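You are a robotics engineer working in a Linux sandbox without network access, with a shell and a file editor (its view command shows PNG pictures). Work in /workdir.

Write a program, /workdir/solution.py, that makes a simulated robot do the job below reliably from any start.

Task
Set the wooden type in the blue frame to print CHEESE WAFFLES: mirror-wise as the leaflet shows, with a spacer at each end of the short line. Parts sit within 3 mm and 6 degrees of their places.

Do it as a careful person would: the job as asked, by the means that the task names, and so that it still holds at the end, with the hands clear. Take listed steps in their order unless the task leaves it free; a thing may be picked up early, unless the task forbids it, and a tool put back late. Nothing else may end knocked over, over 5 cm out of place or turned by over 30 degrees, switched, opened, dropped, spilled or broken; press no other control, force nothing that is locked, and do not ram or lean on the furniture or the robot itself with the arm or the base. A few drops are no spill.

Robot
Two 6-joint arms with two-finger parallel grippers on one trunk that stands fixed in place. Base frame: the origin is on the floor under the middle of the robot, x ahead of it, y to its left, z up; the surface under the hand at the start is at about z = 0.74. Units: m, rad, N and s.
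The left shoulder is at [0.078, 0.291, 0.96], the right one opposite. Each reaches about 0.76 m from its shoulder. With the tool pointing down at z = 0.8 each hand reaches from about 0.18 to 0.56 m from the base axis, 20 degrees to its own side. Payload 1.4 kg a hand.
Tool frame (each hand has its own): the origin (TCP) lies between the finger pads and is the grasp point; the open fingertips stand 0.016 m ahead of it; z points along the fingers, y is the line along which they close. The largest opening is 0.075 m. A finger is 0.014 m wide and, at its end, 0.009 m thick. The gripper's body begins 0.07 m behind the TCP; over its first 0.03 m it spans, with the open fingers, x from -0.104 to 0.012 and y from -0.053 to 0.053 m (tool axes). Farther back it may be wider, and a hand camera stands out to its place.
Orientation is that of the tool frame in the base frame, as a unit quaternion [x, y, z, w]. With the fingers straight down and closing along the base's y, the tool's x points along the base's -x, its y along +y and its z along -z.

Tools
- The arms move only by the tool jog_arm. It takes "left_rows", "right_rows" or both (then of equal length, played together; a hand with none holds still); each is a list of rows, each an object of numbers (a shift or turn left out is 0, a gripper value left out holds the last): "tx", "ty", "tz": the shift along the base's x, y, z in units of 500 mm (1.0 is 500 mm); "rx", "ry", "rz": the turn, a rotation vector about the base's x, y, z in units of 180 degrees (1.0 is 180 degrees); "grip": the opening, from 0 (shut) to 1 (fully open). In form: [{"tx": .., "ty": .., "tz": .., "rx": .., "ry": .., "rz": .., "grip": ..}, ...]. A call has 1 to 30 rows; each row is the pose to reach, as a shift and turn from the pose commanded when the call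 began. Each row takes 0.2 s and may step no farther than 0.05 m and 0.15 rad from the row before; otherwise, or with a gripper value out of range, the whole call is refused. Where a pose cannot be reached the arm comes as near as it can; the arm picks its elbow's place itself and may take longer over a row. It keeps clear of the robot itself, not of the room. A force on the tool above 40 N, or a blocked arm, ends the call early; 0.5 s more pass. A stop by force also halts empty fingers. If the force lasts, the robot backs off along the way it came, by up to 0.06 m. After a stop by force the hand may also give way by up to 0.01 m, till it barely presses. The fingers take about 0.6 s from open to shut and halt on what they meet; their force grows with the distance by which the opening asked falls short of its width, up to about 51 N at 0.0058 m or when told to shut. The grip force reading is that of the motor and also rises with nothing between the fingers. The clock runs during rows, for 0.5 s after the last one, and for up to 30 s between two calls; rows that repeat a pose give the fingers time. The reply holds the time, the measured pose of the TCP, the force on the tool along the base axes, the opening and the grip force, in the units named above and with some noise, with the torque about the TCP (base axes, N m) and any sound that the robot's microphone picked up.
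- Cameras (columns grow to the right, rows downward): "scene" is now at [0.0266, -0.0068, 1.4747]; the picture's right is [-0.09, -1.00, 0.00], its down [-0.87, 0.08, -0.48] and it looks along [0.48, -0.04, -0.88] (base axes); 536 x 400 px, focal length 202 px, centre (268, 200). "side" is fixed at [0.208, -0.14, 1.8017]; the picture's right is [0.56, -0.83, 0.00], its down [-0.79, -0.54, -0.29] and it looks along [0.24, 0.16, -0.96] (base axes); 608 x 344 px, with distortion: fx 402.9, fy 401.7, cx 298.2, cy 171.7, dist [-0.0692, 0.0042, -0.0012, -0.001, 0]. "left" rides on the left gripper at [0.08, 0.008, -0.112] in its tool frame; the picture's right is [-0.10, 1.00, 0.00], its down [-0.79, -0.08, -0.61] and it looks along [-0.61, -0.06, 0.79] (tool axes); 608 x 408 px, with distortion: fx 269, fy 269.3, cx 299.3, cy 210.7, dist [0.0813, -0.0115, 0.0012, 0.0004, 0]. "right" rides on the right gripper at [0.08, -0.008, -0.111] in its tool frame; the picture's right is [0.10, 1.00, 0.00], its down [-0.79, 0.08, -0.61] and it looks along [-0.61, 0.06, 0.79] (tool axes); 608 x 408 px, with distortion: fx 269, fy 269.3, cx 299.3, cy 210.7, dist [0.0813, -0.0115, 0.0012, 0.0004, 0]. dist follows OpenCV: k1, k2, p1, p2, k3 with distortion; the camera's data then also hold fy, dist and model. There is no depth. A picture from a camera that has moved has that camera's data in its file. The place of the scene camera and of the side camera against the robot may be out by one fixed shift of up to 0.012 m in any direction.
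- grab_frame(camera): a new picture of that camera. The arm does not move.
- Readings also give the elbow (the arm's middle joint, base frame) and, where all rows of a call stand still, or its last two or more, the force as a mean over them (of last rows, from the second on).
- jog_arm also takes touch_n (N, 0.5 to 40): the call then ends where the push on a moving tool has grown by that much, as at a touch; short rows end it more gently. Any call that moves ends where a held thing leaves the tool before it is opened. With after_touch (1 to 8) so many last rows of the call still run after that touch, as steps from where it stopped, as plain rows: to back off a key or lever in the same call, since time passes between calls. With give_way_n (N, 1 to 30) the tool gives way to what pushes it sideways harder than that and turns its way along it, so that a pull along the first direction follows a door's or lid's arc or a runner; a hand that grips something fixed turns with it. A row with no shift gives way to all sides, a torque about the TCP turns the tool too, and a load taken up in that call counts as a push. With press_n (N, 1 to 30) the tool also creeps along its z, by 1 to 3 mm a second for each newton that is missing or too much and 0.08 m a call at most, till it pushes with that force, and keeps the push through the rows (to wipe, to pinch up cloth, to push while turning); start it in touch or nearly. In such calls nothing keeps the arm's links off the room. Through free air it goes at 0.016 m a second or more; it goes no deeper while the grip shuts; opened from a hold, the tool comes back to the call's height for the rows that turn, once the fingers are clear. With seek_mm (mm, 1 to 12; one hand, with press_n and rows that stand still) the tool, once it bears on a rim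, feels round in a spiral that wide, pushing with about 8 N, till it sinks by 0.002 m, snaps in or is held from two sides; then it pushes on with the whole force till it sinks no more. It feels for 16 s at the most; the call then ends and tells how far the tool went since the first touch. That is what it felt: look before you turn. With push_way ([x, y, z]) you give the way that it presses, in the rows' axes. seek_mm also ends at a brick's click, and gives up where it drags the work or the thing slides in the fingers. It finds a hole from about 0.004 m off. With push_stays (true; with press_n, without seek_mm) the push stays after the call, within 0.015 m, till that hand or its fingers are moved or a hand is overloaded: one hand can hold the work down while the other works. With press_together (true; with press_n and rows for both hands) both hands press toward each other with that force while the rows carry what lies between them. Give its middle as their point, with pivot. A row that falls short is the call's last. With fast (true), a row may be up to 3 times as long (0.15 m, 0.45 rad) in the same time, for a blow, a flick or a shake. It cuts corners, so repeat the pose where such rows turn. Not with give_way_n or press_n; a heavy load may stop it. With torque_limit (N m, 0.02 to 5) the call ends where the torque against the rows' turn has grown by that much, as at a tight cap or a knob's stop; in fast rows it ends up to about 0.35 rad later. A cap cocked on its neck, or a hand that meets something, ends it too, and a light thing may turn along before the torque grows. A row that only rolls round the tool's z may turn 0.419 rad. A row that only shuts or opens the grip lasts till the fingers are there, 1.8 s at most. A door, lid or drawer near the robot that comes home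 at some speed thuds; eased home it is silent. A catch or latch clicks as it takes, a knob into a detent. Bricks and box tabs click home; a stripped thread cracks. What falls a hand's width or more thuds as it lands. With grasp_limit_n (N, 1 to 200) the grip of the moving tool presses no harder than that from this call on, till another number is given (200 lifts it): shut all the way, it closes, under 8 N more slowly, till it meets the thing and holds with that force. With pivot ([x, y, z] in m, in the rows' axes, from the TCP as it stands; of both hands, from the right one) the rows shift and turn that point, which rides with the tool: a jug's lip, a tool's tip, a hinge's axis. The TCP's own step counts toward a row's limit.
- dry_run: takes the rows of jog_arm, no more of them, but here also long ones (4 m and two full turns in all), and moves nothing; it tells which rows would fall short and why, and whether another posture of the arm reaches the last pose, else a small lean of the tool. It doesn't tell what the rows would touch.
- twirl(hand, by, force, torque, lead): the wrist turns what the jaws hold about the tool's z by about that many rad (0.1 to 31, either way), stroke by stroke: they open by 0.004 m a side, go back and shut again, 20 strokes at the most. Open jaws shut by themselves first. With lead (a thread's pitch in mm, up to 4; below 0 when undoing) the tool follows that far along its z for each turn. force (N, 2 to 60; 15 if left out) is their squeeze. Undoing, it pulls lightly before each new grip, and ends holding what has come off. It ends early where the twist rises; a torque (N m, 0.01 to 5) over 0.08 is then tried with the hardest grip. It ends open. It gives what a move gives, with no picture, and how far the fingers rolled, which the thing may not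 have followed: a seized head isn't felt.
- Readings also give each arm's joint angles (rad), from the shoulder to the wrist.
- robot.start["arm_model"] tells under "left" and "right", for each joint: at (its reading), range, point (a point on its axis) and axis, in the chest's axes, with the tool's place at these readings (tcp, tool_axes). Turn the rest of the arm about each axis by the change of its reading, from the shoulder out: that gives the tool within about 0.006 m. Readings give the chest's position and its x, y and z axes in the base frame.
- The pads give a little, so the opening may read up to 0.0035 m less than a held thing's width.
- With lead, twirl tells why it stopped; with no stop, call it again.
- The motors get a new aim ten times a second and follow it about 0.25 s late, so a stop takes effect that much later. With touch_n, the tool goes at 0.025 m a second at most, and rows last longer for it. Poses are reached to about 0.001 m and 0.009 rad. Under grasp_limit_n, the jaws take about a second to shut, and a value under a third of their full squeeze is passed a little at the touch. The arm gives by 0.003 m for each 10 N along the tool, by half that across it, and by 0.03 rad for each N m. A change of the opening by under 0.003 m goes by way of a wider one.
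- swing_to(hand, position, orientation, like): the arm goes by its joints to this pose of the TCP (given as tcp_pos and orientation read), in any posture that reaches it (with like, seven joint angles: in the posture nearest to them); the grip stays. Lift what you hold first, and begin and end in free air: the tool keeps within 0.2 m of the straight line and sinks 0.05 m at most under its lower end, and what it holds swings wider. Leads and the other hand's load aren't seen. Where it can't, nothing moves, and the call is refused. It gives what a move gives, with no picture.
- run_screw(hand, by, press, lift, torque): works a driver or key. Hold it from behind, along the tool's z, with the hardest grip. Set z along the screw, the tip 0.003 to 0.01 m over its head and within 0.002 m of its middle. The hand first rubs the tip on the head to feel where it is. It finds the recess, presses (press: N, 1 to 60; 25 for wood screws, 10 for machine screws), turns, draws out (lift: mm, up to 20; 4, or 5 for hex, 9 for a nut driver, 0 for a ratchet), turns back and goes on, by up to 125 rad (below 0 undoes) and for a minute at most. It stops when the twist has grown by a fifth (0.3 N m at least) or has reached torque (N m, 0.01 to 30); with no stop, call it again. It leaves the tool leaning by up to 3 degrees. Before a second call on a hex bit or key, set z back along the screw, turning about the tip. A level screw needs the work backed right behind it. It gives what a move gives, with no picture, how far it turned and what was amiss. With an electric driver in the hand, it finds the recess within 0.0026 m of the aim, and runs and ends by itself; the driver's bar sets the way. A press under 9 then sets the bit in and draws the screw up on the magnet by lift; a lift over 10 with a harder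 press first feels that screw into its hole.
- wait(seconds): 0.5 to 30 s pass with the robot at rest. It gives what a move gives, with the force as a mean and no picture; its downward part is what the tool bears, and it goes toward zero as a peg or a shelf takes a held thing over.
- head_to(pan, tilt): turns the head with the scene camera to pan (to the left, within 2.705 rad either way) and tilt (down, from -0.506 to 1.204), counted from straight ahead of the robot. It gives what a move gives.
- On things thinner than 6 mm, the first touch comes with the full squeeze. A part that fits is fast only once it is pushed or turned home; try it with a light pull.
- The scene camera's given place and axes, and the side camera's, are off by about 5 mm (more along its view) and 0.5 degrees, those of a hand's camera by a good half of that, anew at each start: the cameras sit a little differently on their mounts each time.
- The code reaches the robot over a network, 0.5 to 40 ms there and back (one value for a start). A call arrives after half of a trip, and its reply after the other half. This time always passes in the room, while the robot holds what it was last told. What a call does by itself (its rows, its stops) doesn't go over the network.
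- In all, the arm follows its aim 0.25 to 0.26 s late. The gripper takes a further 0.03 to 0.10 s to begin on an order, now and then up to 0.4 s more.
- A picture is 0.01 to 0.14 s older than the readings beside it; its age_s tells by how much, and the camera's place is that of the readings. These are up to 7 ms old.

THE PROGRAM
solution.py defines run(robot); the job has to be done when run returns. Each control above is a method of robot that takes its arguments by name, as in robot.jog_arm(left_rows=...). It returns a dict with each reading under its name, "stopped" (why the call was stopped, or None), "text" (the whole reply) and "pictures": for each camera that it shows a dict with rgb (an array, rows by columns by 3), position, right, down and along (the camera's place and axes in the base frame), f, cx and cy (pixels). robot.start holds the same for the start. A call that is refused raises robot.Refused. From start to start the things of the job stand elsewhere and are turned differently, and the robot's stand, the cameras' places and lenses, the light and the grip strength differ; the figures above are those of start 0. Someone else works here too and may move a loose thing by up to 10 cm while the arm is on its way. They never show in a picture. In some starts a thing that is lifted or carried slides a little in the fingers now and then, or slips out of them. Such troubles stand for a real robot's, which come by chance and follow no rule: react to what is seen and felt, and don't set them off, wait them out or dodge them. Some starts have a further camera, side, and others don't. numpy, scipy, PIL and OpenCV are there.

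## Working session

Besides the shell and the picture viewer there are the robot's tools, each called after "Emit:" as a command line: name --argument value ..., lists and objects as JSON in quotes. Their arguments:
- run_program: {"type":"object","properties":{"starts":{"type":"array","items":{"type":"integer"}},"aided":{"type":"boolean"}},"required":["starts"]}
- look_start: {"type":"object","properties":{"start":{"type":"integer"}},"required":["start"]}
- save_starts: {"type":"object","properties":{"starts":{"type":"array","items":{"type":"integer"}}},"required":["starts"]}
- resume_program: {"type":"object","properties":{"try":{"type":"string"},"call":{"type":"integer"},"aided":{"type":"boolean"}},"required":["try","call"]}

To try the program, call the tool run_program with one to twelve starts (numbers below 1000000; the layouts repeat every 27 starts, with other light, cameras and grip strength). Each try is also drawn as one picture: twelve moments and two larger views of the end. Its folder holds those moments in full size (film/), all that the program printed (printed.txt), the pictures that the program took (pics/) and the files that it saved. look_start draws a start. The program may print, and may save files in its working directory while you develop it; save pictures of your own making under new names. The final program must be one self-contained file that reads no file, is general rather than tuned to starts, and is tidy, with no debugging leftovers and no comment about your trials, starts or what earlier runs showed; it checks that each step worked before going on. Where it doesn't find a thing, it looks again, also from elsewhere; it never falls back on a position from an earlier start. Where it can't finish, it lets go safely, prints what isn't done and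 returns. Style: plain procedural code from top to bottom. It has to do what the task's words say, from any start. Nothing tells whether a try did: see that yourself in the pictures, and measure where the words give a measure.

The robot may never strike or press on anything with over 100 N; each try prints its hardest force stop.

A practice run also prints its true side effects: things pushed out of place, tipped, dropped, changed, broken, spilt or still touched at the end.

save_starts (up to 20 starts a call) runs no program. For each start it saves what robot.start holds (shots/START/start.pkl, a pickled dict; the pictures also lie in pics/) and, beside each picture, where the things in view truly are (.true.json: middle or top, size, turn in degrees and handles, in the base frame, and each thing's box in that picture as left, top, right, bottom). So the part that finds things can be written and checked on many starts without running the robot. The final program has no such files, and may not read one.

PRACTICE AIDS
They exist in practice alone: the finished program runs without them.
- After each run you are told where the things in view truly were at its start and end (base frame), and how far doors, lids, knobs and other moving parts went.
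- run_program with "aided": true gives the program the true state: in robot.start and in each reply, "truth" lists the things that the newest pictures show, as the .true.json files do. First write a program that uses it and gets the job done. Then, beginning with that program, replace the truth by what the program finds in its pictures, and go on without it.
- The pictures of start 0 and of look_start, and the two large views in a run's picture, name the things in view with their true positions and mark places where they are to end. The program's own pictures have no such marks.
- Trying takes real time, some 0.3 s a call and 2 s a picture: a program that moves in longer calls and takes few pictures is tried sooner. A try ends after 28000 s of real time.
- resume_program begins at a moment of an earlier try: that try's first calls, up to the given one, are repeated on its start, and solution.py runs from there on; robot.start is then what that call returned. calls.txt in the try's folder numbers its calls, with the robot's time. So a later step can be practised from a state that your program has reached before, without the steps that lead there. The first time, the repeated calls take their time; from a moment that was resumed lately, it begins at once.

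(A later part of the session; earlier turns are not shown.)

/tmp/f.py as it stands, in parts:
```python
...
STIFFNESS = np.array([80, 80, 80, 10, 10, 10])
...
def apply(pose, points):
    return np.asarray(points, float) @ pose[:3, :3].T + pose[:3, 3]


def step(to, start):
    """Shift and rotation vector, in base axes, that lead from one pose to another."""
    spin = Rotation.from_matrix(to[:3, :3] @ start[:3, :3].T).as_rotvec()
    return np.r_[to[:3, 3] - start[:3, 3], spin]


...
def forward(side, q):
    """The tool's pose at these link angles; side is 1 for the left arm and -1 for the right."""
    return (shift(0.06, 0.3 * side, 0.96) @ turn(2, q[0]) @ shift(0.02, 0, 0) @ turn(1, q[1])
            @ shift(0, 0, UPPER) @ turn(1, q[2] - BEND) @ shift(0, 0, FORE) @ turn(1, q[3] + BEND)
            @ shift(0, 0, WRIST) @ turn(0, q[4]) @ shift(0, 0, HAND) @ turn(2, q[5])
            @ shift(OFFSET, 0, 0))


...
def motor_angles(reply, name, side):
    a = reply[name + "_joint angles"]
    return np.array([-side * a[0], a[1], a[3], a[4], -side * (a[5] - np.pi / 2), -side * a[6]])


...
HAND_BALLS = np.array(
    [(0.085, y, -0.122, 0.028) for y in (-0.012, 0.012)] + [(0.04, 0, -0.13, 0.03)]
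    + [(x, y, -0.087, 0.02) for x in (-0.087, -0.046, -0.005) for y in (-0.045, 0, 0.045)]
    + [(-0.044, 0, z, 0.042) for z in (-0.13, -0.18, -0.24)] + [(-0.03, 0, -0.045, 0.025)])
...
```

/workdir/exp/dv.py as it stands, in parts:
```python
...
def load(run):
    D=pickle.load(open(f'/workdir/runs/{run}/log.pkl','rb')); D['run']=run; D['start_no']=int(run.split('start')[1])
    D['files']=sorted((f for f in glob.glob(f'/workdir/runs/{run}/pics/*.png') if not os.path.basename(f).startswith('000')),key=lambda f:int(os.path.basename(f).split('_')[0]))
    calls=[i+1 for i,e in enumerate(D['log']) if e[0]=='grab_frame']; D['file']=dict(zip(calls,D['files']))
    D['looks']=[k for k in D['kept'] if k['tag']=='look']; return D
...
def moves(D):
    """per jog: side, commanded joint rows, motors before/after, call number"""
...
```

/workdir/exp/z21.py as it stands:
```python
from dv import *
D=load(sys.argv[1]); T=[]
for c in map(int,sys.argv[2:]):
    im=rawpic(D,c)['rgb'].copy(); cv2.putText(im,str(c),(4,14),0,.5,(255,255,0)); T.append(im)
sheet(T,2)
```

```bash
cd /workdir/exp; sed -n '/^def moves/,$p' dv.py; cat > z31.py <<'EOF'
from dv import *
np.set_printoptions(precision=0,suppress=True,linewidth=220,legacy='1.25')
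for run,c in [('023_start264',277),('023_start264',405),('023_start264',107),('020_start258',731),('019_start226',283),('023_start285',85),('023_start264',483)]:
    D=load(run); print(run,c)
    for m in moves(D):
        if c-4<=m['call']<=c:
            n,k,r=D['log'][m['call']-1]; s='left' if m['side']>0 else 'right'
            print('  ',m['call'],len(k.get(s+'_rows',[])),'t',r['time_s'],'dq',(m['q1']-m['q0'])*1e3,'aim-q',(m['cmd'][-1]-m['q1'])*1e3,np.array(r[s+'_tcp_pos'])*1e3,r[s+'_finger_gap'],r[s+'_force'])
EOF
python3 z31.py
```

```text
def moves(D):
    """per jog: side, commanded joint rows, motors before/after, call number"""
    cmd={}; mot={n:motor_angles(D['start'],n,s) for n,s in (('left',1),('right',-1))}; out=[]
    for i,(name,k,r) in enumerate(D['log']):
        if isinstance(r,str) or name=='grab_frame': continue
        if name=='swing_to':
            P=shift(*k['position']); P[:3,:3]=Rotation.from_quat(k['orientation']).as_matrix(); cmd[k['hand']]=P
        if name=='jog_arm':
            n='left' if 'left_rows' in k else 'right'; s=1 if n=='left' else -1
            if cmd.get(n) is not None:
                Ps=[cmd[n]]
                for row in k[n+'_rows']:
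                    P=twist([0,0,0]+[row[a]*np.pi for a in ('rx','ry','rz')])@cmd[n]; P[:3,3]=cmd[n][:3,3]+[row[a]*.5 for a in ('tx','ty','tz')]; Ps.append(P)
                cmd[n]=None if r['stopped'] else Ps[-1]
                if not r['stopped']: out.append(dict(call=i+1,side=s,cmd=inverse(s,np.array(Ps)),q0=mot[n],q1=motor_angles(r,n,s),force=np.array(r[n+'_force']),gap=r[n+'_finger_gap']))
        for n,s in (('left',1),('right',-1)):
            if n+'_joint angles' in r: mot[n]=motor_angles(r,n,s)
    return out
I=lambda a,s=1e3:' '.join(f'{x*s:4.1f}' for x in a)
def true_frame(D,like):
    f=[t for t in TRUTH[D['start_no']%27] if 'frame' in t['name']][0]; F=level(*f['centre'][:2],RIM,np.radians(f['yaw']))
    return F if F[:3,0]@like[:3,0]>0 else F@turn(2,np.pi)
def true_rel(D,k):
    """true offset of the part (nearest to the estimate) from its place, and tilt"""
    T=[t for t in D['log'][k['call']-1][2].get('truth',[]) if 'frame' not in t['name']]
    if not T: return np.zeros(3)*np.nan,0
    F=true_frame(D,k['frame']); h=np.array((0,0,.0117 if k['kind']!='_' else .01))
    e=apply(inv(k['frame'])@k['guess'],h); T=[t for t in T if ('spacer' in t['name'])==(k['kind']=='_')] or T
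    t=min(T,key=lambda t:np.linalg.norm(apply(inv(F),t['centre'])-e))
    return apply(inv(F@k['place']['pose']),t['centre'])-h,t['tilt']
023_start264 277
   273 7 t 462.8 dq [ -38.  140.  -30. -110.  -14. -102.] aim-q [-11.  26. -17. -16. -16. -13.] [481. 281. 789.] 0.0509 [-8.0, 1.5, 1.4]
   274 5 t 464.4 dq [ -5.  29.  21. -54.   4.   4.] aim-q [ -8.  32.   3. -12.  -3.  15.] [480. 280. 774.] 0.0509 [0.2, 1.2, 3.2]
   275 2 t 466.1 dq [ 2. -1. -2.  2.  0. -2.] aim-q [-2.  3. -3. -4.  1.  2.] [481. 279. 774.] 0.0509 [-4.3, 0.8, -0.8]
   276 1 t 467.8 dq [ -2.   0. -12.   8.   0.   0.] aim-q [ -0.   3.   9. -12.   1.   2.] [483. 280. 777.] 0.0266 [-4.0, 0.7, 0.3]
   277 2 t 468.7 dq [0. 0. 0. 0. 0. 0.] aim-q [ -0.   3.   9. -12.   1.   2.] [483. 280. 777.] 0.0266 [-3.0, 1.2, -0.3]
023_start264 405
   401 4 t 762.8 dq [  1.  33.   3. -30.  11.   8.] aim-q [  6.   9.  39. -43.   8.   8.] [387. 126. 784.] 0.0507 [-3.0, -4.5, 1.4]
   402 3 t 763.9 dq [ -1.  -4.  -5.  -5. -11.  -1.] aim-q [  7. -49.  48. -43.  -9.  -4.] [388. 129. 788.] 0.0507 [5.6, 5.7, -1.5]
   403 2 t 764.8 dq [ -4.  -1. -21.   2.   0.   0.] aim-q [ -1. -10.  35. -15.  -0.  -5.] [395. 132. 795.] 0.0507 [-3.2, -3.4, -0.9]
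   404 1 t 766.4 dq [ 0.  0. -8. 12.  2.  0.] aim-q [ -1. -10.  43. -27.  -2.  -5.] [394. 131. 796.] 0.027 [-2.8, -3.2, -0.6]
   405 2 t 767.3 dq [0. 0. 0. 0. 0. 0.] aim-q [ -1. -10.  43. -27.  -2.  -5.] [394. 131. 796.] 0.027 [-2.5, -3.6, -0.3]
023_start264 107
   103 3 t 173.8 dq [  0.   2.  10. -10.   5.  -7.] aim-q [  2.  23.  31. -26.  18.  -8.] [489.  27. 800.] 0.041 [-2.0, -1.4, 3.3]
   104 5 t 175.3 dq [  0.  26.  23. -52.   4.  12.] aim-q [  2.  25.  25. -20.  -2.  13.] [488.  27. 784.] 0.041 [-0.3, 0.1, 3.1]
   105 2 t 176.2 dq [ -1.  -4. -10.   3.   0.  -2.] aim-q [  3.  -1.  23. -15.   2.   4.] [493.  30. 789.] 0.041 [-5.2, -4.3, 0.3]
   106 1 t 177.3 dq [ 1.  0. -2.  2.  0.  0.] aim-q [  2.  -1.  25. -17.   2.   4.] [492.  30. 789.] 0.0267 [-7.1, -6.7, 0.2]
   107 2 t 178.2 dq [0. 0. 0. 0. 0. 0.] aim-q [  2.  -1.  25. -17.   2.   4.] [492.  30. 789.] 0.0267 [-7.5, -6.2, 1.0]
020_start258 731
   727 3 t 1358.9 dq [ -2. -14.  35. -15.   0.   0.] aim-q [  3. -15. -18.   5.   0.  15.] [ 452. -394.  788.] 0.0409 [8.3, -3.4, -2.2]
   728 5 t 1360.5 dq [  2.  44.   9. -47.   2.   0.] aim-q [  1.  39. -16.   2.  -2.  15.] [ 452. -394.  769.] 0.0409 [0.9, -0.7, 3.0]
   729 2 t 1362.4 dq [ -2.  -2. -26.  12.  -2.   0.] aim-q [-3.  9. -7.  1.  2. -3.] [ 460. -398.  776.] 0.0409 [-5.5, 1.7, 0.0]
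   730 1 t 1364.0 dq [ 0.  0. -4.  5.  0.  0.] aim-q [-3.  9. -3. -4.  2. -3.] [ 460. -398.  777.] 0.0269 [-2.6, 1.2, -0.3]
   731 2 t 1364.9 dq [0. 0. 0. 0. 0. 0.] aim-q [-3.  9. -3. -4.  2. -3.] [ 460. -398.  777.] 0.0269 [-1.8, 0.9, 0.2]
019_start226 283
   279 4 t 509.9 dq [  0.  28.  28. -48.  -7.  -2.] aim-q [  2.  33. -15.  -2. -16. -11.] [385.  86. 768.] 0.0507 [-0.2, 0.5, 2.3]
   280 3 t 511.0 dq [  0. -12.  -7.  -6.  -5.   2.] aim-q [  2. -22. -51.  12. -11.  -3.] [388.  89. 774.] 0.0507 [0.9, 0.9, -3.5]
   281 2 t 512.2 dq [ 2.  2.  0. -7.  4.  0.] aim-q [ -0.   0. -18.   6.  -3.  -1.] [388.  90. 774.] 0.0507 [-1.3, -1.7, 0.1]
   282 1 t 514.7 dq [  0.   0. -30.  13.   0.   0.] aim-q [-0.  0. 12. -7. -3. -1.] [393.  95. 781.] 0.0266 [-3.6, -6.8, -0.8]
   283 2 t 515.7 dq [0. 0. 0. 5. 0. 0.] aim-q [ -0.   0.  12. -12.  -3.  -1.] [392.  95. 782.] 0.0266 [-5.0, -6.0, -1.4]
023_start285 85
   81 5 t 136.1 dq [  0.  46.  14. -51. -13.  -5.] aim-q [ -8.  20.  11. -18. -11. -16.] [ 396. -244.  766.] 0.0509 [-0.5, 1.2, 2.2]
   82 3 t 137.3 dq [-2. -9. -7. -3. 14.  0.] aim-q [ -6. -26. -15. -15.  14.  -1.] [ 402. -246.  772.] 0.0509 [-0.2, 0.8, -3.9]
   83 2 t 139.1 dq [ 2.  2. -1.  3. -1.  0.] aim-q [-1. -5.  1. -7.  2. -1.] [ 400. -246.  771.] 0.0509 [-2.9, 0.3, -0.2]
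   84 1 t 141.1 dq [ 0.  0. -7.  9.  0. -2.] aim-q [ -1.  -5.   8. -16.   2.   1.] [ 403. -245.  771.] 0.027 [-3.6, -0.8, 0.0]
   85 2 t 142.1 dq [0. 0. 0. 0. 0. 0.] aim-q [ -1.  -5.   8. -16.   2.   1.] [ 403. -245.  772.] 0.027 [-4.6, -0.5, 0.4]
023_start264 483
   479 3 t 903.0 dq [4. 0. 0. 0. 0. 0.] aim-q [ -9.  29. -10. -14.  -1.  -7.] [ 302. -515.  770.] 0.0506 [-4.6, 2.8, 3.2]
   480 3 t 904.1 dq [-9.  2. -1.  0.  0.  0.] aim-q [-16.  27.  -9. -14.  -1.  -7.] [ 300. -517.  769.] 0.0506 [-2.0, 4.6, 2.0]
   481 2 t 905.1 dq [ 4. -2.  8.  0. -2. -2.] aim-q [ -9.  -1.   2. -14.   1.  -5.] [ 300. -514.  768.] 0.0506 [2.2, -3.4, -0.9]
   482 1 t 906.8 dq [ 0. -1.  0.  2. -2.  0.] aim-q [ -9.  -0.   2. -16.   3.  -5.] [ 300. -514.  769.] 0.0268 [2.6, -2.0, 0.4]
   483 2 t 907.7 dq [0. 0. 0. 0. 0. 0.] aim-q [ -9.  -0.   2. -16.   3.  -5.] [ 300. -514.  769.] 0.0268 [1.4, -1.9, -0.9]
```

```bash
cd /workdir; for s in 286 313 340; do grep -A9 "PLAN _ right" runs/023_start$s/notes.txt | grep -E "PLAN|gripped|settle|pinpoint" | tail -9| cut -c1-150; echo; done; echo ==== 261; awk -F'[][ ]' '$2>=215 && $2<=350' runs/023_start261/notes.txt | grep -v "in place" | cut -c1-210
```

```text
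[93 160s]    settle [ 0.5  1.   1.7  0.4 -0.6  1.7]
[96 164s]   gripped 26.8 [ 0.5  0.9  1.7  0.3 -0.4  1.7]
[264 465s] PLAN _ right True 2.2957 [0. 0.] 0.3615 [ 0.2273 -0.3104]
[266 472s]   pinpoint 0.9 [ -1.  -1.  -2. -40.]
[268 474s]   pinpoint 0.92 [-0.  0. -2. 40.]
[269 477s]    settle [  3.3  -2.    0.7  -5.9 -11.7  -2. ]
[270 478s]    settle [-4.7  2.1 -3.   9.  18.1  2. ]
[272 481s]    settle [ 2.   0.1 -0.   0.7 -8.3 -0. ]
[275 484s]   gripped 26.7 [ 2.   0.1 -0.   0.8 -8.3 -0. ]

[95 159s]    settle [ 1.7  2.1  1.2  3.6  1.7 -6.6]
[96 160s]    settle [ 0.  -0.   0.   3.3 -0.8 -2.4]
[99 166s]   gripped 27.1 [ 0.  -0.   0.   3.3 -0.8 -2.4]
[278 487s] PLAN _ right True 2.2598 [0. 0.] 0.3615 [ 0.2279 -0.3105]
[280 492s]   pinpoint 0.87 [ -1.  -1.  -2. -40.]
[282 495s]   pinpoint 0.89 [ 1. -0. -2. 40.]
[283 498s]    settle [  2.1   1.2  -0.9  -4.7 -15.4  -3.8]
[284 500s]    settle [  1.5   1.1  -0.8  -3.6 -12.1   2.6]
[287 503s]   gripped 26.8 [  1.8   1.1  -0.8  -4.1 -13.5   3.6]

[94 156s]    settle [ 0.7  1.1  0.   1.8 -2.7  0.9]
[97 159s]   gripped 26.7 [-0.6 -0.2 -1.9 -1.4  0.6  0.9]
[262 452s] PLAN _ right True 2.3415 [0. 0.] 0.3615 [ 0.2265 -0.3107]
[264 457s]   pinpoint 0.9 [ -0.  -1.  -2. -40.]
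[266 460s]   pinpoint 0.91 [ 0.  0. -2. 40.]
[267 463s]    settle [ 3.3 -2.   0.  -3.2 -6.9 -2.6]
[268 464s]    settle [ 0.6 -0.8  0.8 -1.2 -0.3 -2.6]
[269 465s]    settle [ 2.  -1.2  0.1 -2.4 -4.  -2.6]
[272 469s]   gripped 26.8 [ 2.  -1.2  0.1 -2.4 -4.  -2.6]

==== 261
[216 380s] PLAN E left True 0.7912 [-16.   0.] 0.196 [0.3173 0.17  ]
[219 388s]   pinpoint 0.92 [  1.   2.  -3. -40.]
[220 390s]    settle [ 0.9 -0.8 -0.   3.   3.2 -3.7]
[221 391s]    settle [ 0.5  0.4 -0.7  2.7  2.1  6.1]
[224 394s]   gripped 26.8 [ 2.8 -0.8  0.5  0.3 -2.3  6.1]
[228 402s]   held 0.86 [ 0.3 -0.1 -1.4  8.6 23.1  1. ]
[228 402s]   frame [ 1.4 -0.4 -1.2 -5.4 -2.2  1.8]
[229 406s]    edge -9.0 4.4 -0.5
[230 408s]    edge -9.0 2.7 -2.2
[231 410s]    edge -7.8 5.7 -2.4
[232 415s]    edge -14.4 2.7 16.9
[232 415s]   NOT IN
[235 418s]   held 0.89 [  0.3  -0.6  -1.6 -17.4  55.9  -0.9]
[235 418s]   frame [-0.1 -0.  -0.3 -7.4 -1.   0.7]
[236 421s]    edge -6.5 -10.5 2.7
[237 423s]    edge -7.0 -3.7 -8.5
[238 425s]    edge -6.4 0.4 -9.5
[239 429s]    edge -6.8 1.4 -11.6
[240 431s]    edge -6.4 0.5 -11.7
[241 433s]    edge 3.0 -0.6 -11.7
[242 435s]    edge 2.2 -0.2 -11.7
[246 440s] PLAN _ left False 4.485 [-32. -16.] 2.2187 [ 0.2182 -0.1302]
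[248 445s]   pinpoint 0.77 [-4. -3. -2. -0.]
[250 447s]   pinpoint 0.71 [ 0.  0. -2. -0.]
[251 449s]    settle [  3.5  -4.5   7.4 -16.  -11.    1.8]
[252 451s]    settle [-0.1 -0.2  3.1 -5.4 -0.5 -1.6]
[254 453s]    settle [ 1.6 -1.6 -5.1 -7.4 -4.3  0.2]
[255 454s]    settle [ 1.1 -1.5 -4.7 -3.2 -9.5  0. ]
[256 455s]    settle [  2.   -2.1  -4.   -5.2 -10.6   0.7]
[257 456s]    settle [ 1.6 -1.4 -4.5 -3.3 -9.6  0.7]
[258 458s]    settle [  1.7  -1.4  -4.5  -4.1 -10.4  -0.9]
[259 459s]   blocked [  1.7  -1.4  -4.3  -3.4 -10.   -0.9]
[261 461s]    settle [  1.4  -3.3   4.5 -10.3  -5.4  -1.9]
[262 462s]    settle [ 1.1 -3.   4.1 -8.6 -3.8  1.3]
[264 465s]    settle [-3.2  6.7 -3.2 31.2 11.8 -4.6]
[265 466s]    settle [-2.9  5.9 -2.5 28.  10.6 -1.9]
[266 467s]    settle [-2.7  5.6 -2.4 26.7 10.1 -1.1]
[267 468s]    settle [-2.4  4.9 -2.6 24.1  9.   0.5]
[268 469s]    settle [-1.5  3.2 -2.4 15.5  4.3  0.5]
[272 474s]   gripped 0.0 [-1.9  4.9 -4.2 17.9  2.2  1.1]
[272 474s] BADGRIP
[278 480s] PLAN _ right False 5.1817 [-39.  14.] 2.7436 [ 0.2146 -0.1335]
[280 488s] SHORT row 11 (row 11: the arm would meet the robot's body; short by 0.01 m and 0.035 rad)
[284 492s] PLAN _ left False 5.6482 [-32. -16.] 2.2187 [ 0.2146 -0.1335]
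[287 500s]   pinpoint 0.75 [  -7.   13.   -2. -320.]
[289 502s]   pinpoint 0.67 [ -1.   3.  -2. -80.]
[289 502s] PLAN _ right False 5.4495 [-45.  13.] 2.0666 [ 0.2079 -0.1202]
[291 511s] SHORT row 10 (row 10: the arm would meet the robot's body; short by 0.012 m and 0.052 rad)
[295 514s] PLAN _ right False 6.2995 [-45.  13.] 2.0666 [ 0.2079 -0.1202]
[296 517s] SHORT row 1 (row 1: the arm would meet the robot's body; short by 0.009 m and 0.035 rad)
[300 521s] PLAN _ right False 7.1495 [-45.  13.] 2.0666 [ 0.2079 -0.1202]
[301 524s] SHORT row 1 (row 1: the arm would meet the robot's body; short by 0.012 m and 0.035 rad)
[305 528s] PLAN _ right False 7.9995 [-45.  13.] 2.0666 [ 0.2079 -0.1202]
[306 531s] SHORT row 1 (row 1: the arm would meet the robot's body; short by 0.009 m and 0.017 rad)
[310 536s] TROUBLE
[313 542s] PROOF [ 0.1 -0.2 -0.4  0.  -0.4  0.   0. ]
[313 542s] PLAN _ left False 8.2795 [-39. -14.] 2.1002 [ 0.2079 -0.1202]
[314 547s] STOPPED jog_arm stopped in row 9 (left hand): the arm was blocked (arm near the robot's body); the commanded pose is now the measured one
[318 551s] PLAN _ left False 8.8677 [  0. -18.] 3.6211 [ 0.2079 -0.1202]
[320 555s]   pinpoint 0.83 [   6.    6.   -2. -120.]
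[322 557s]   pinpoint 0.89 [-3. -1. -2. 40.]
[323 560s]    settle [-0.4  4.5  4.2 16.1  6.6 -1.5]
[324 561s]    settle [0.3 0.9 0.3 2.4 2.4 0.5]
[325 563s]    settle [-0.5  2.3 -6.9 14.7  8.2  2.4]
[326 564s]    settle [ 0.2  1.1 -6.7  3.8  2.9  2.4]
[327 565s]    settle [-0.2  1.8 -5.9  7.6  4.8  2.4]
[328 566s]    settle [-0.2  1.8 -5.9  7.6  4.8  2.4]
[329 567s]    settle [-0.2  1.8 -5.9  7.6  4.8  2.4]
[330 568s]   blocked [-0.2  1.8 -5.9  7.5  4.7  2.1]
[332 571s]    settle [  1.3  -3.1   1.7 -12.1  -5.2   0. ]
[333 572s]    settle [-2.8  5.4  0.2 20.4 10.5  0. ]
[335 574s]    settle [ 0.7 -0.8 -5.3 -0.3  0.5  1. ]
[336 576s]    settle [ 0.1  0.4 -5.4 -5.  -1.8  1. ]
[337 577s]    settle [ 0.5 -0.5 -5.2 -5.6 -2.   1. ]
[338 578s]    settle [ 0.8 -1.  -4.8 -7.3 -2.9  1. ]
[339 579s]    settle [ 0.6 -0.6 -4.7 -5.6 -2.   1. ]
[343 584s]   gripped 10.0 [-1.3  3.3 -4.8 11.4  6.2  1. ]
[347 592s]   put [-2.2  1.4 11.3 10.7  9.7 -3.6] [0.4549 0.0291 0.74  ]
[350 597s] PLAN _ left True 0.4121 [-8.  0.] 0.4121 [0.4574 0.0274]
```

```bash
cd /workdir/exp; cat x22.py; cat > z32.py <<'EOF'
import re,glob,sys,numpy as np
for d in sorted(sum([glob.glob(f'../runs/{r}_*') for r in sys.argv[1:]],[]),key=lambda d:int(d.split('start')[1])%27):
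    out=[]
    for l in open(d+'/notes.txt'):
        m=re.match(r'\[(\d+) (\d+)s\] +(.*)',l)
        if not m: continue
        c,t=int(m[1]),m[3]
        if t.startswith('PLAN'):
            w=t.split(); b=[np.array(x.split(),float) for x in re.findall(r'\[([^\]]*)\]',t)]
            out.append([float(w[4]),b[1],f"{c}:{w[1]}{w[2][0]}{'' if w[3]=='True' else '>'} {float(w[4]):.1f} p{b[0][0]:.0f}r{b[0][1]:.0f} ({b[1][0]:.2f},{b[1][1]:.2f})",''])
        elif out and re.match('BADGRIP|NOT IN|DROPPED|SHORT|STOPPED|blocked|not seen',t): out[-1][3]+=' '+t[:3]
    S=[o[2]+o[3] for o in out if o[1][0]<.26 and abs(o[1][1])<.3]
    if S: print(int(d.split('start')[1])%27,d[8:],' | '.join(S))
EOF
python3 z32.py 019 020 023
```

```text
def run(robot):
    arms = [make_arm(robot, "left", 1), make_arm(robot, "right", -1)]
    job = dict(arms=arms, parts=[], places=make_places(), failed=[], dice=np.random.default_rng(0))
    for arm, other in zip(arms, arms[::-1]):
        swing(robot, arm, PARKED)
        arm.update(parked=True, other=other)
    see_room(robot, job, 0)
    job["frame"] = shift(5, 5, RIM)
    arm = arms[1]
    go(robot, job, arm, shift(0.33, -0.22, 0.86) @ pointing_down(0), 0.045)
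    rng = np.random.default_rng(int(abs(robot.start["left_tcp_pos"][0]) * 1e4)); n = 0; out = []
    while n < 900:
        if n < 300:
            T = level(0.224, -0.309, 0.74, np.radians(-73)) @ make_grip("_", rng.choice((0, 2)), rng.uniform(-0.6, 0.3), rng.uniform(-.3, .3), rng.uniform(-.25, .25))["tool"]
        else:
            T = shift(rng.uniform(0.19, 0.3), rng.uniform(-0.48, 0.2), rng.uniform(0.762, 0.84)) @ pointing_down(rng.uniform(-np.pi, np.pi), rng.uniform(-0.8, 0.3), rng.uniform(-0.3, 0.3))
        if joint_room(arm, inverse(-1, T)) < 0.05 or not -0.035 < clearance(job, arm, T[None])[0] < 0.04: continue
        row = dict(zip(("tx", "ty", "tz", "rx", "ry", "rz"), (step(T, arm["command"]) / (0.5, 0.5, 0.5, np.pi, np.pi, np.pi)).tolist()))
        r = robot.dry_run(right_rows=[row]); n += 1
        keep("dry", T=T, text=r["text"])
        if n < 12: note(clearance(job, arm, T[None])[0], r["text"])
    for arm in arms: park(robot, job, arm)
2 019_start218 211:Sr> 2.6 p17r-9 (0.24,-0.19) | 287:_l 0.6 p-24r0 (0.26,-0.13) blo blo BAD | 299:_l 1.8 p-24r0 (0.25,-0.13) not | 310:_r> 2.0 p0r0 (0.26,-0.13) | 516:Fl> 2.3 p-39r0 (0.23,-0.04) blo blo BAD | 530:Fr> 2.7 p17r-9 (0.23,-0.04) blo blo BAD | 539:Fl> 3.0 p17r-9 (0.24,-0.03) blo | 653:Sr> 3.9 p17r-9 (0.24,-0.25)
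2 020_start245 203:Sr> 2.5 p17r-9 (0.24,-0.19) | 280:_l 0.6 p-24r0 (0.26,-0.13) SHO blo BAD | 295:_l 1.7 p-24r0 (0.25,-0.13) SHO blo BAD | 310:_r> 2.0 p0r0 (0.25,-0.14) | 438:Fl> 2.3 p-39r0 (0.23,-0.03) SHO | 444:Fr> 2.7 p17r-9 (0.23,-0.03) | 556:Sr> 3.9 p17r-9 (0.24,-0.25)
2 023_start272 199:Sr> 2.2 p17r0 (0.24,-0.26) | 447:Fl> 2.3 p-39r0 (0.23,-0.04) SHO | 453:Fr> 2.8 p-32r16 (0.23,-0.04) | 552:Sr> 3.0 p-23r8 (0.24,-0.19) SHO blo BAD | 565:Sr> 2.9 p17r-9 (0.24,-0.18)
5 020_start248 319:Wr> 4.0 p-32r16 (0.22,0.21) | 465:Er> 4.5 p0r18 (0.22,-0.26)
6 019_start222 218:El 1.5 p17r0 (0.25,0.21)
8 019_start224 273:Wl> 1.6 p17r0 (0.25,0.16) | 369:Fl> 2.3 p0r-9 (0.24,-0.07)
16 020_start259 339:_l> 4.3 p-39r-7 (0.21,-0.10) SHO | 345:_l> 5.1 p-39r-7 (0.21,-0.10) SHO | 350:_l> 6.0 p-39r-7 (0.21,-0.10) SHO | 355:_l> 6.8 p-39r-7 (0.21,-0.10) SHO | 360:_l> 7.2 p-39r7 (0.21,-0.10) SHO | 368:_l> 8.0 p-39r-7 (0.21,-0.10) SHO | 374:_r> 8.3 p0r-18 (0.21,-0.10) SHO | 380:_l> 8.6 p-39r-14 (0.21,-0.10) SHO | 386:_l> 9.1 p-39r7 (0.21,-0.10) SHO | 391:_r> 9.3 p-32r16 (0.21,-0.10) not | 531:_r> 8.5 p-45r13 (0.20,-0.09) STO SHO | 537:_r> 9.4 p-45r13 (0.20,-0.09) SHO | 542:_r> 9.8 p17r-17 (0.20,-0.09) not | 592:_l> 7.3 p17r-17 (0.20,-0.08) SHO | 598:_l> 8.1 p17r-17 (0.20,-0.08) not | 758:_l> 4.1 p0r-18 (0.22,0.11) not | 826:_l> 9.4 p-45r-13 (0.21,-0.11) not | 919:_r> 10.2 p-39r14 (0.20,-0.08) not | 1085:_r> 4.6 p17r-17 (0.21,-0.06) SHO | 1091:_r> 5.5 p17r-17 (0.21,-0.06) not | 1141:_l> 9.0 p-49r-12 (0.20,-0.08) STO SHO | 1147:_l> 9.8 p-49r-12 (0.20,-0.08) SHO | 1152:_r> 10.5 p17r17 (0.20,-0.08) SHO | 1158:_l> 10.8 p-49r-12 (0.20,-0.08) SHO | 1167:_r> 11.1 p17r17 (0.20,-0.08) SHO | 1172:_l> 11.9 p-49r-12 (0.20,-0.08) SHO | 1178:_r> 12.1 p17r17 (0.20,-0.08) not SHO | 1197:_r> 10.9 p17r-17 (0.20,-0.08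) SHO | 1203:_l> 11.1 p17r-17 (0.20,-0.08) SHO | 1209:_r> 11.9 p17r-17 (0.20,-0.08) not | 1223:_l> 10.9 p-45r0 (0.21,-0.08) STO
17 020_start260 292:Er 1.2 p17r0 (0.25,-0.17)
17 023_start287 244:Er 1.2 p17r0 (0.25,-0.17)
18 023_start261 246:_l> 4.5 p-32r-16 (0.22,-0.13) blo BAD | 278:_r> 5.2 p-39r14 (0.21,-0.13) SHO | 284:_l> 5.6 p-32r-16 (0.21,-0.13) | 289:_r> 5.4 p-45r13 (0.21,-0.12) SHO | 295:_r> 6.3 p-45r13 (0.21,-0.12) SHO | 300:_r> 7.1 p-45r13 (0.21,-0.12) SHO | 305:_r> 8.0 p-45r13 (0.21,-0.12) SHO | 313:_l> 8.3 p-39r-14 (0.21,-0.12) STO | 318:_l> 8.9 p0r-18 (0.21,-0.12) blo | 399:Ar 0.4 p0r0 (0.25,0.10) | 459:Fr> 1.6 p0r9 (0.24,-0.01)
21 023_start264 245:Er 1.1 p17r0 (0.26,-0.09)
25 023_start268 149:Hr> 1.7 p0r9 (0.22,-0.23) | 321:_r> 3.2 p17r0 (0.23,-0.28) blo | 477:Ll> 2.5 p-39r0 (0.22,-0.09) STO | 483:Lr> 2.7 p17r-9 (0.22,-0.09) | 528:El> 1.8 p-11r-9 (0.24,-0.03)
```

```bash
cd /workdir/exp; cat > z33.py <<'EOF'
from dv import *
np.set_printoptions(precision=0,suppress=True,linewidth=220,legacy='1.25')
D=load(sys.argv[1]); M={m['call']:m for m in moves(D)}; job=[k for k in D['kept'] if k['tag']=='map'][0]['job']
for a in sys.argv[2:]:
    c0,c1=map(int,a.split(':'))
    for c in range(c0,c1+1):
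        n,k,r=D['log'][c-1]
        if n!='jog_arm': print(c,n); continue
        s='left' if 'left_rows' in k else 'right'; sd=1 if s=='left' else -1; q=motor_angles(r,s,sd); T=forward(sd,q)
        at=apply(T,HAND_BALLS[:,:3]); x,y,z=at.T
        pl=np.maximum.reduce([x - np.interp(np.abs(y), (0.15, 0.25), (0.18, 0.155)), np.abs(y) - 0.42, z - 0.91])-0.012*(HAND_BALLS[:,3]>.04)-HAND_BALLS[:,3]
        m=M.get(c)
        print(c,s[0],len(k[s+'_rows']),'q',np.degrees(q),'aim-q',None if m is None else (m['cmd'][-1]-q)*1e3,T[:3,3]*1e3,'gap',round(r[s+'_finger_gap']*1e3),'F',np.array(r[s+'_force']),'plate',pl.argmin(),round(pl.min()*1e3),at[pl.argmin()]*1e3,(r['stopped'] or '')[:20])
EOF
python3 z33.py 023_start261 246:272 314:314 319:347; python3 z33.py 023_start268 478:480 
```

```text
246 grab_frame
247 l 11 q [-60.  44.  80.  47.  34.  44.] aim-q [ -9.  28. -25. -16.  23. -16.] [ 220. -115.  828.] gap 43 F [-5.  8.  1.] plate 6 9 [ 209. -106.  935.] 
248 grab_frame
249 l 4 q [-58.  50.  69.  55.  34.  47.] aim-q [  2.  32. -25.   9.  21.   5.] [ 249. -125.  834.] gap 43 F [-8. 10. -0.] plate 3 32 [ 232. -152.  961.] 
250 grab_frame
251 l 7 q [-61.  50.  84.  39.  34.  43.] aim-q [-11.  22.   0. -14.  17. -18.] [ 215. -115.  776.] gap 48 F [ 3. -2.  2.] plate 3 -1 [ 199. -142.  903.] 
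252 l 3 q [-60.  50.  83.  39.  34.  43.] aim-q [  4. -30. -19.  11. -14.  -3.] [ 221. -118.  780.] gap 48 F [-1.  1. -4.] plate 3 4 [ 204. -145.  907.] 
253 l 3 q [-60.  50.  83.  40.  34.  43.] aim-q [ -1. -30.   5.   9.  24.  10.] [ 219. -116.  779.] gap 48 F [ 6. -8. -3.] plate 3 2 [ 202. -143.  905.] 
254 l 4 q [-61.  50.  84.  38.  34.  43.] aim-q [  0.  40.  10. -38.  19.  10.] [ 217. -117.  770.] gap 48 F [ 4. -2.  7.] plate 3 0 [ 200. -144.  897.] 
255 l 3 q [-60.  51.  84.  38.  35.  43.] aim-q [  2.  43.  10. -44.  -6.   8.] [ 220. -117.  770.] gap 48 F [ 2. -2.  7.] plate 3 4 [ 204. -143.  897.] 
256 l 3 q [-61.  50.  84.  38.  34.  43.] aim-q [-12.  45.   7. -51. -26.  -2.] [ 217. -117.  770.] gap 47 F [2. 1. 9.] plate 3 1 [ 201. -144.  897.] 
257 l 3 q [-60.  51.  84.  38.  35.  43.] aim-q [ -6.  43.  -4. -59. -28.  -5.] [ 217. -117.  770.] gap 47 F [-3.  5.  8.] plate 3 2 [ 202. -144.  897.] 
258 l 3 q [-61.  51.  84.  38.  35.  43.] aim-q [ -2.  43.  -7. -66. -28.  -3.] [ 217. -118.  770.] gap 47 F [-3.  6.  8.] plate 3 1 [ 201. -144.  897.] 
259 l 3 q [-61.  50.  84.  38.  35.  43.] aim-q [ -4.  45.  -9. -71. -28.  11.] [ 217. -118.  770.] gap 47 F [2. 2. 8.] plate 3 1 [ 201. -144.  898.] 
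260 l 3 q [-60.  49.  84.  39.  35.  43.] aim-q [ -6. -22. -28.  20.  -1.  -5.] [ 217. -118.  780.] gap 48 F [-0.  0. -4.] plate 3 1 [ 201. -143.  907.] 
261 l 3 q [-60.  49.  84.  39.  34.  43.] aim-q [ -4. -26. -33.  18. -16.  10.] [ 218. -115.  779.] gap 37 F [-0. -0. -4.] plate 3 1 [ 201. -143.  906.] 
262 l 3 q [-60.  49.  84.  39.  34.  44.] aim-q [ -4. -26. -31.  16.   1.   6.] [ 219. -115.  779.] gap 37 F [ 0.  0. -3.] plate 3 1 [ 201. -143.  906.] 
263 l 3 q [-60.  49.  83.  40.  34.  43.] aim-q [ -6. -26. -22.   6.   1. -21.] [ 220. -116.  781.] gap 37 F [-1.  2. -4.] plate 3 3 [ 203. -143.  908.] 
264 l 4 q [-60.  51.  84.  35.  34.  43.] aim-q [ -2.  41.   5. -22.  -8. -12.] [ 222. -125.  768.] gap 37 F [-0.  1.  6.] plate 3 4 [ 204. -148.  896.] 
265 l 3 q [-60.  51.  84.  35.  34.  43.] aim-q [ -4.  42. -24.  42. -23.  11.] [ 222. -124.  767.] gap 37 F [-5.  7.  4.] plate 3 4 [ 204. -147.  895.] 
266 l 3 q [-61.  51.  84.  35.  34.  43.] aim-q [ -2.  42. -24.  48. -23.  10.] [ 221. -124.  767.] gap 37 F [-4.  6.  4.] plate 3 3 [ 203. -147.  895.] 
267 l 3 q [-61.  51.  84.  36.  34.  43.] aim-q [ -4.  42. -23.  51. -23.   8.] [ 221. -124.  767.] gap 37 F [-5.  6.  2.] plate 3 2 [ 202. -147.  895.] 
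268 l 3 q [-61.  51.  84.  36.  34.  43.] aim-q [ -4.  41.  -6.  48. -21.  -5.] [ 220. -122.  767.] gap 37 F [-4.  7.  4.] plate 3 2 [ 202. -146.  895.] 
269 l 3 q [-61.  51.  83.  37.  34.  43.] aim-q [ -4.  39.  -1.  44. -21.  -5.] [ 220. -122.  768.] gap 37 F [-5.  7.  4.] plate 3 2 [ 202. -147.  895.] 
270 l 2 q [-61.  51.  83.  36.  34.  43.] aim-q [-4.  8. -8.  3. -3. -5.] [ 220. -123.  768.] gap 37 F [-3.  4. -0.] plate 3 3 [ 203. -147.  896.] 
271 l 1 q [-60.  51.  83.  37.  35.  43.] aim-q [-6.  8. -6. -2. -6. -3.] [ 220. -123.  769.] gap 0 F [-3.  4. -0.] plate 3 3 [ 203. -147.  896.] 
272 l 2 q [-60.  51.  83.  37.  35.  43.] aim-q [-6.  8. -4. -2. -6. -3.] [ 221. -123.  769.] gap 0 F [-3.  4.  1.] plate 3 4 [ 204. -147.  897.] 
314 l 10 q [-51.  47.  78.  60.  37.  -6.] aim-q None [225. -66. 852.] gap 54 F [ 9. -6. -1.] plate 1 27 [235.  42. 953.] stopped in row 9 (le
319 l 6 q [-64.  58.  57.  70.  17.   6.] aim-q [ -1.  37. -40.  22. -12.  18.] [ 203. -102.  822.] gap 39 F [-7. 12. -0.] plate 9 -8 [ 192. -118.  918.] 
320 grab_frame
321 l 4 q [-61.  60.  53.  75.  17.  10.] aim-q [  7.  45. -58.  31. -10.  12.] [231. -92. 828.] gap 39 F [-7. 10.  1.] plate 9 19 [ 219. -109.  923.] 
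322 grab_frame
323 l 7 q [-64.  64.  56.  66.  17.  14.] aim-q [-3. 30.  4. -4. 16. 17.] [ 215. -104.  776.] gap 39 F [ 1. -0.  2.] plate 9 2 [ 202. -115.  873.] 
324 l 3 q [-63.  63.  56.  68.  17.  14.] aim-q [  7. -24. -39.  31. -13.  16.] [217. -99. 782.] gap 39 F [ 2. -4. -4.] plate 9 4 [ 204. -112.  878.] 
325 l 5 q [-63.  64.  58.  65.  17.  14.] aim-q [  7.  55.  -4. -19.  -0.  14.] [ 218. -100.  770.] gap 40 F [ 0. -1.  9.] plate 9 4 [ 204. -112.  867.] 
326 l 3 q [-63.  64.  57.  66.  17.  14.] aim-q [  7.  54. -33.  15.   2.   1.] [217. -99. 771.] gap 39 F [-7. 10.  5.] plate 9 4 [ 204. -112.  867.] 
327 l 3 q [-63.  64.  57.  66.  17.  14.] aim-q [  7.  61.   5. -28.   2.  -1.] [ 217. -100.  770.] gap 39 F [ 3. -7.  9.] plate 9 4 [ 204. -112.  867.] 
328 l 3 q [-63.  64.  57.  66.  17.  14.] aim-q [  7.  61.   5. -28.   2.  -1.] [ 217. -100.  770.] gap 39 F [ 2. -5. 10.] plate 9 4 [ 204. -112.  867.] 
329 l 3 q [-63.  64.  57.  66.  17.  14.] aim-q [  7.  59.   5. -28.  -0.  -1.] [ 217. -100.  769.] gap 39 F [ 1. -3. 10.] plate 9 4 [ 204. -112.  866.] 
330 l 3 q [-63.  64.  57.  66.  17.  14.] aim-q [  7.  61.   5. -28.   2.   0.] [ 217. -100.  770.] gap 39 F [ 2. -3.  8.] plate 9 4 [ 204. -112.  867.] 
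331 l 3 q [-63.  64.  55.  68.  17.  14.] aim-q [  1. -31. -18.  21.   1.  -2.] [ 218. -103.  782.] gap 40 F [ 4. -6. -3.] plate 9 5 [ 205. -115.  878.] 
332 l 3 q [-63.  63.  56.  68.  17.  14.] aim-q [  5. -27.  -4.  19.   3.  -1.] [215. -95. 780.] gap 34 F [  7. -11.  -2.] plate 9 3 [ 203. -109.  877.] 
333 l 3 q [-63.  64.  56.  67.  17.  14.] aim-q [  3. -29. -28.  -6.   1.  -1.] [ 219. -104.  781.] gap 34 F [-1.  1. -4.] plate 9 5 [ 205. -115.  877.] 
334 l 3 q [-64.  63.  56.  68.  17.  14.] aim-q [  2. -26.  -6.  24.   3.  -1.] [214. -97. 780.] gap 34 F [  6. -11.  -3.] plate 9 2 [ 202. -111.  877.] 
335 l 4 q [-64.  64.  57.  66.  17.  14.] aim-q [  2.  61.  -7. -30.   2.   0.] [214. -98. 769.] gap 34 F [0. 2. 8.] plate 9 1 [ 201. -111.  865.] 
336 l 3 q [-64.  65.  56.  67.  17.  14.] aim-q [  0.  52. -17. -54.   1.  -1.] [214. -99. 769.] gap 34 F [-6. 12.  7.] plate 9 2 [ 202. -113.  866.] 
337 l 3 q [-64.  65.  56.  67.  17.  14.] aim-q [  0.  21.  11. -47.   2.  -1.] [214. -99. 770.] gap 34 F [ 7. -9.  6.] plate 9 2 [ 202. -112.  866.] 
338 l 3 q [-64.  65.  56.  67.  17.  14.] aim-q [  0.  57.  14. -55.   3.  -1.] [214. -98. 769.] gap 33 F [ 6. -8. 10.] plate 9 1 [ 201. -112.  865.] 
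339 l 3 q [-64.  65.  56.  66.  17.  14.] aim-q [  0.  57.  14. -61.   2.  -1.] [214. -98. 769.] gap 33 F [ 4. -7. 11.] plate 9 1 [ 201. -112.  865.] 
340 l 3 q [-64.  65.  57.  66.  17.  14.] aim-q [  0.  59.  10. -65.   2.  -1.] [214. -99. 769.] gap 33 F [ 6. -8. 12.] plate 9 1 [ 201. -112.  865.] 
341 l 2 q [-64.  65.  56.  66.  17.  14.] aim-q [  0.  16. -12. -19.   1.  -1.] [214. -99. 770.] gap 33 F [ 1. -0.  2.] plate 9 2 [ 202. -112.  867.] 
342 l 1 q [-64.  65.  56.  65.  17.  14.] aim-q [  0.  16. -10.  -3.   2.  -1.] [ 216. -103.  770.] gap 10 F [-0.  2.  0.] plate 9 3 [ 203. -115.  866.] 
343 l 2 q [-64.  65.  56.  65.  17.  14.] aim-q [  0.  14. -10.  -3.   2.  -1.] [ 216. -103.  769.] gap 10 F [-0.  2.  1.] plate 9 3 [ 203. -115.  865.] 
344 l 7 q [-63.  60.  51.  76.  17.  14.] aim-q [ -4. -17. -51.  30.   2.  -2.] [ 217. -100.  833.] gap 10 F [-0.  1. -4.] plate 9 4 [ 204. -112.  930.] 
345 l 15 q [-27.  54.  63.  64.   3. -89.] aim-q [  7. -34.   2.  -8.  -8. -15.] [460.  38. 823.] gap 10 F [11. -6. -0.] plate 1 206 [414. -26. 949.] 
346 grab_frame
347 l 8 q [-27.  58.  69.  54.   4. -89.] aim-q [  5.  39. -11.  -6.  13.   1.] [453.  40. 761.] gap 10 F [-1. -0.  3.] plate 1 203 [411. -24. 889.] 
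478 r 12 q [  2. -58. 114.  83.   2.   2.] aim-q [-37. -12. -17.  17. -13. -15.] [ 150. -301. 1076.] gap 41 F [ 2. -1. -4.] plate 1 175 [   6. -287. 1113.] 
479 l 15 q [-54.  42.  83.  64.  36.  32.] aim-q None [207. -40. 853.] gap 51 F [ 5. -6. -1.] plate 9 19 [219. -24. 949.] stopped in row 15 (l
480 l 5 q [-54.  42.  83.  64.  36.  32.] aim-q None [207. -39. 854.] gap 51 F [ 6. -6. -1.] plate 9 20 [219. -24. 950.] 
```

```bash
cd /workdir/exp; python3 z21.py 023_start261 248 250 287 320
```

```text
(no output)
```

View /workdir/view/a.png

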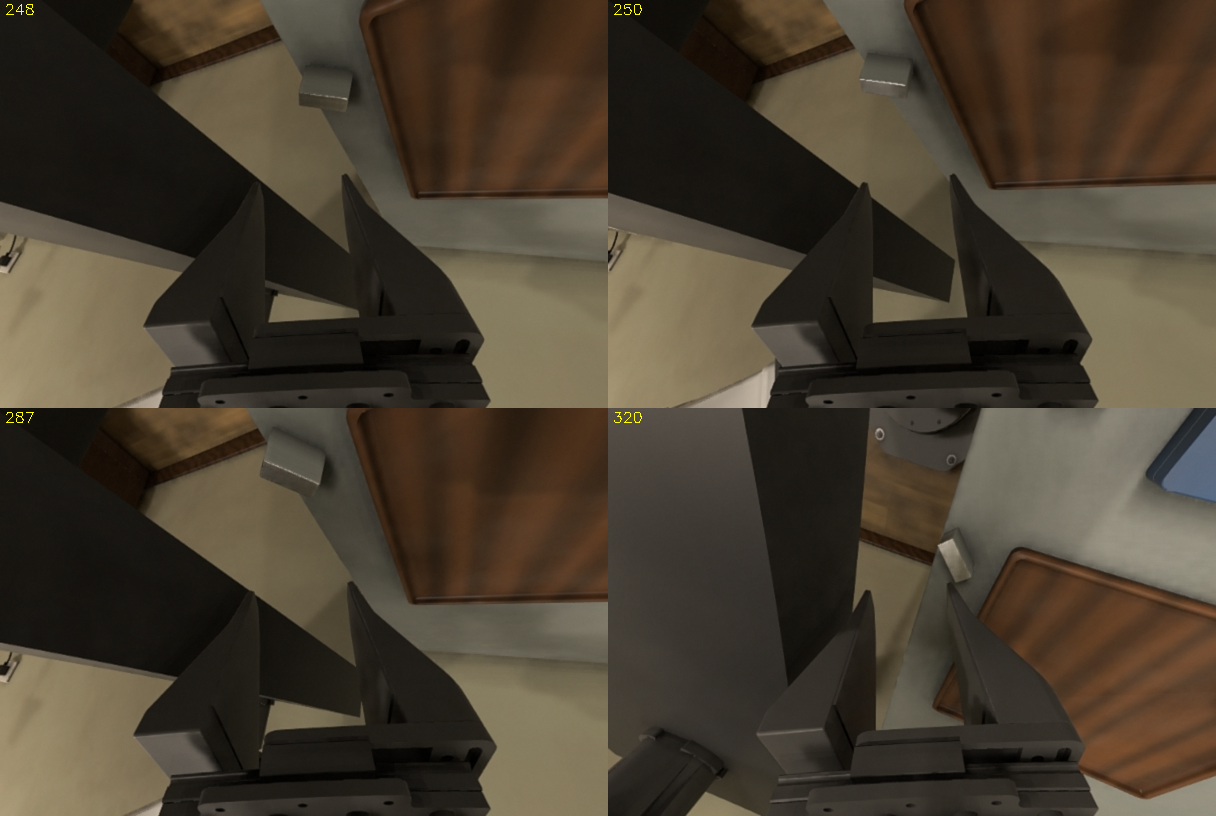

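```bash
cd /workdir/exp; cat > z34.py <<'EOF'
from dv import *
np.set_printoptions(precision=0,suppress=True,linewidth=220,legacy='1.25')
def resid(D):
    out=[]
    for m in moves(D):
        n,k,r=D['log'][m['call']-1]; s='left' if m['side']>0 else 'right'; q=m['q1']; T=forward(m['side'],q)
        J=np.array([step(forward(m['side'],q+e*1e-5),T)/1e-5 for e in np.eye(6)])
        e=-J@np.r_[r[s+'_force'],r[s+'_moment']]/STIFFNESS
        out.append((m['call'],m['side'],(m['cmd'][-1]-q-e),J.T@(m['cmd'][-1]-q-e),q))
    return out
if __name__=='__main__':
  if len(sys.argv)>2:
    for c,s,e,t,q in resid(load(sys.argv[1])):
        if s==int(sys.argv[2]) and int(sys.argv[3])<=c<=int(sys.argv[4]): print(c,e*1e3,t[:3]*1e3,np.degrees(q))
  else:
    for d in sorted(glob.glob(f'../runs/{sys.argv[1]}_*')):
        R=resid(load(os.path.basename(d)))
        for side in (1,-1):
            E=np.array([r[2] for r in R if r[1]==side]); n=len(E)//4
            print(d[8:],side,*[np.median(E[i*n:(i+1)*n],0)*1e3 for i in range(4)])
EOF
python3 z34.py 023
```

```text
023_start261 1 [-1.  6. 16. 33. -5. -3.] [ -5.   8.  -2.  14.  -5. -11.] [ 0. -3. -3.  4. -5.  2.] [-2.  8.  8. 10. -2. -1.]
023_start261 -1 [ 1.  8. -1. -1. -0. -3.] [  7.   3.  29.  36. -11.   0.] [  1.  -6.   4. -24.  -3.  -0.] [  2.  -5.   7. -19.  -3.   3.]
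023_start263 1 [-2.  1.  9. 15. -5. -3.] [-1.  3.  9. -2.  6. -7.] [-1.  3. 10. -0. -1. -0.] [ 0.  9. 11. 34.  1. -5.]
023_start263 -1 [ 1. 10.  5. 24. -3. -0.] [ -0.   6.  -0. -20.  -9.  -2.] [  1.   0.  -6. -42. -12.   1.] [  1.   4.  15. -10.  -3.   1.]
023_start264 1 [ 2. 10. 13.  3.  4. 13.] [-4. 12. 13. 17. -4. -2.] [ 5.  3. 21. 19.  9. 15.] [ 5.  6. 26. 84.  0. 17.]
023_start264 -1 [-1.  5.  9. -5. -2. -6.] [ -2.   5.  12. -11.  -2.  -6.] [ -2.   6.   3. -20.  -0.  -1.] [ -8.  -9.  -0. -31.  -6.  -8.]
023_start266 1 [-6. 19.  3. 52. -6. 13.] [-1. -0.  2. 13.  0.  3.] [ 6. -3. 22.  1. -2.  3.] [  0.  -6.  14. -10.  -9.   4.]
023_start266 -1 [  1.  -0.   6. -14.  -0.   1.] [  1.  -3.  14. -28.  -6.  -3.] [  2.  -6.  10. -43.   1.  -0.] [  0.   2.   7. -19.  -5.  -4.]
023_start268 1 [-1. 11.  2. 42.  6.  5.] [-1.  4.  1. 35.  1.  3.] [ 2.  9. 14. -8. -5.  7.] [ -1.  -2.  11. -17.  -5.   3.]
023_start268 -1 [-1.  4.  1. -5. -1. -0.] [-0.  4.  5.  1. -5. -3.] [  1.   4.   6. -11.  -1.  -0.] [  1.  -3.   5. -38.  -5.   0.]
023_start272 1 [ 0.  7.  8. 26. -4.  0.] [-1.  4. 18.  9. -3.  1.] [  0.   3.   9. -13.  -4.  -0.] [-3.  5. 15.  1.  2. -5.]
023_start272 -1 [ 2.  9.  5. -8. -2. -2.] [  6.   3.  13. -12.  -2.   1.] [  5.   8.  10. -17.  -7.   5.] [-0.  1. 11. -7.  7.  0.]
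023_start282 1 [ 2.  7. 12. -1.  1. -2.] [  1.  -0.  27. -13.   1.   2.] [  0.   9.  10. -11.   3.  -0.] [ 0.  7.  5. -5.  1.  0.]
023_start282 -1 [ -0.   5.  -1. -18.  -6.   2.] [ -2.  -0.  17. -12.  -5.  -5.] [  0.  -7.  -2. -40.  -2.  -5.] [ 2.  6. -7. 25. -6. -1.]
023_start285 1 [ -1.   9.   2. -11.   3.   3.] [  0.   4.  20. -12.  -2.   2.] [-2. -0. 26. -8.  0.  3.] [ -1.  -9.   2. -10.  -3.   4.]
023_start285 -1 [ -0.   2.  13. -23.  -3.   1.] [  2.   1.  12. -18.  -3.   1.] [  2.   6.   7. -34.  -1.  -1.] [  3.  13.  15. -26.  -3.  -0.]
023_start286 1 [ -0.  -1.   0. -15.   2.  -6.] [  1.   3.  17.  32. -13.  -2.] [  2.   5.  20. -23.  -4.   0.] [ 1.  3. 18. -1. -1. -1.]
023_start286 -1 [ 1.  7.  9. 15.  1.  0.] [  0.   1.  10. -11.  -1.   3.] [ 2.  1. 15. -2.  1.  2.] [ 1. -3.  4. -9.  0.  3.]
023_start287 1 [ 0. 23.  1. 95. 12. 15.] [ -1.   2.  13. -14.   5.  -1.] [-1.  1. 25. 49. -1.  4.] [  1.  -9.   5. -70.   0.   1.]
023_start287 -1 [-0.  3.  6. -8.  1.  4.] [  3.  -5.  11. -11.  -3.  -7.] [ 2.  5.  6. -6. -3.  1.] [ 1.  5.  5.  1.  3. -2.]
023_start313 1 [ -1. -12.  -2. -71.  -9.  -3.] [  1.   3.  13.   4. -11.  -2.] [  1.   4.  27. -22.  -5.  -1.] [ -0.  -2.   5. -25.  -3.  -3.]
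023_start313 -1 [ 0.  3. 12.  6.  4. -0.] [  0.  -2.   9. -28.   3.   2.] [-1. -2.  6.  0.  3.  1.] [ -0.   3.   3. -10.   3.  -0.]
023_start340 1 [-2.  5.  6. -4. -3.  0.] [-3. 10. 13. 24.  3. -7.] [  7.  12.  16. -20.  -9.   0.] [ -4.  -5.  -7. -51.   2.  -2.]
023_start340 -1 [ 2.  3. 10. 10. -1. -1.] [-0.  2.  9.  4.  3. -0.] [  5.  -3.  13. -16.  -0.   3.] [  1.   1.  10. -11.   1.  -0.]
```

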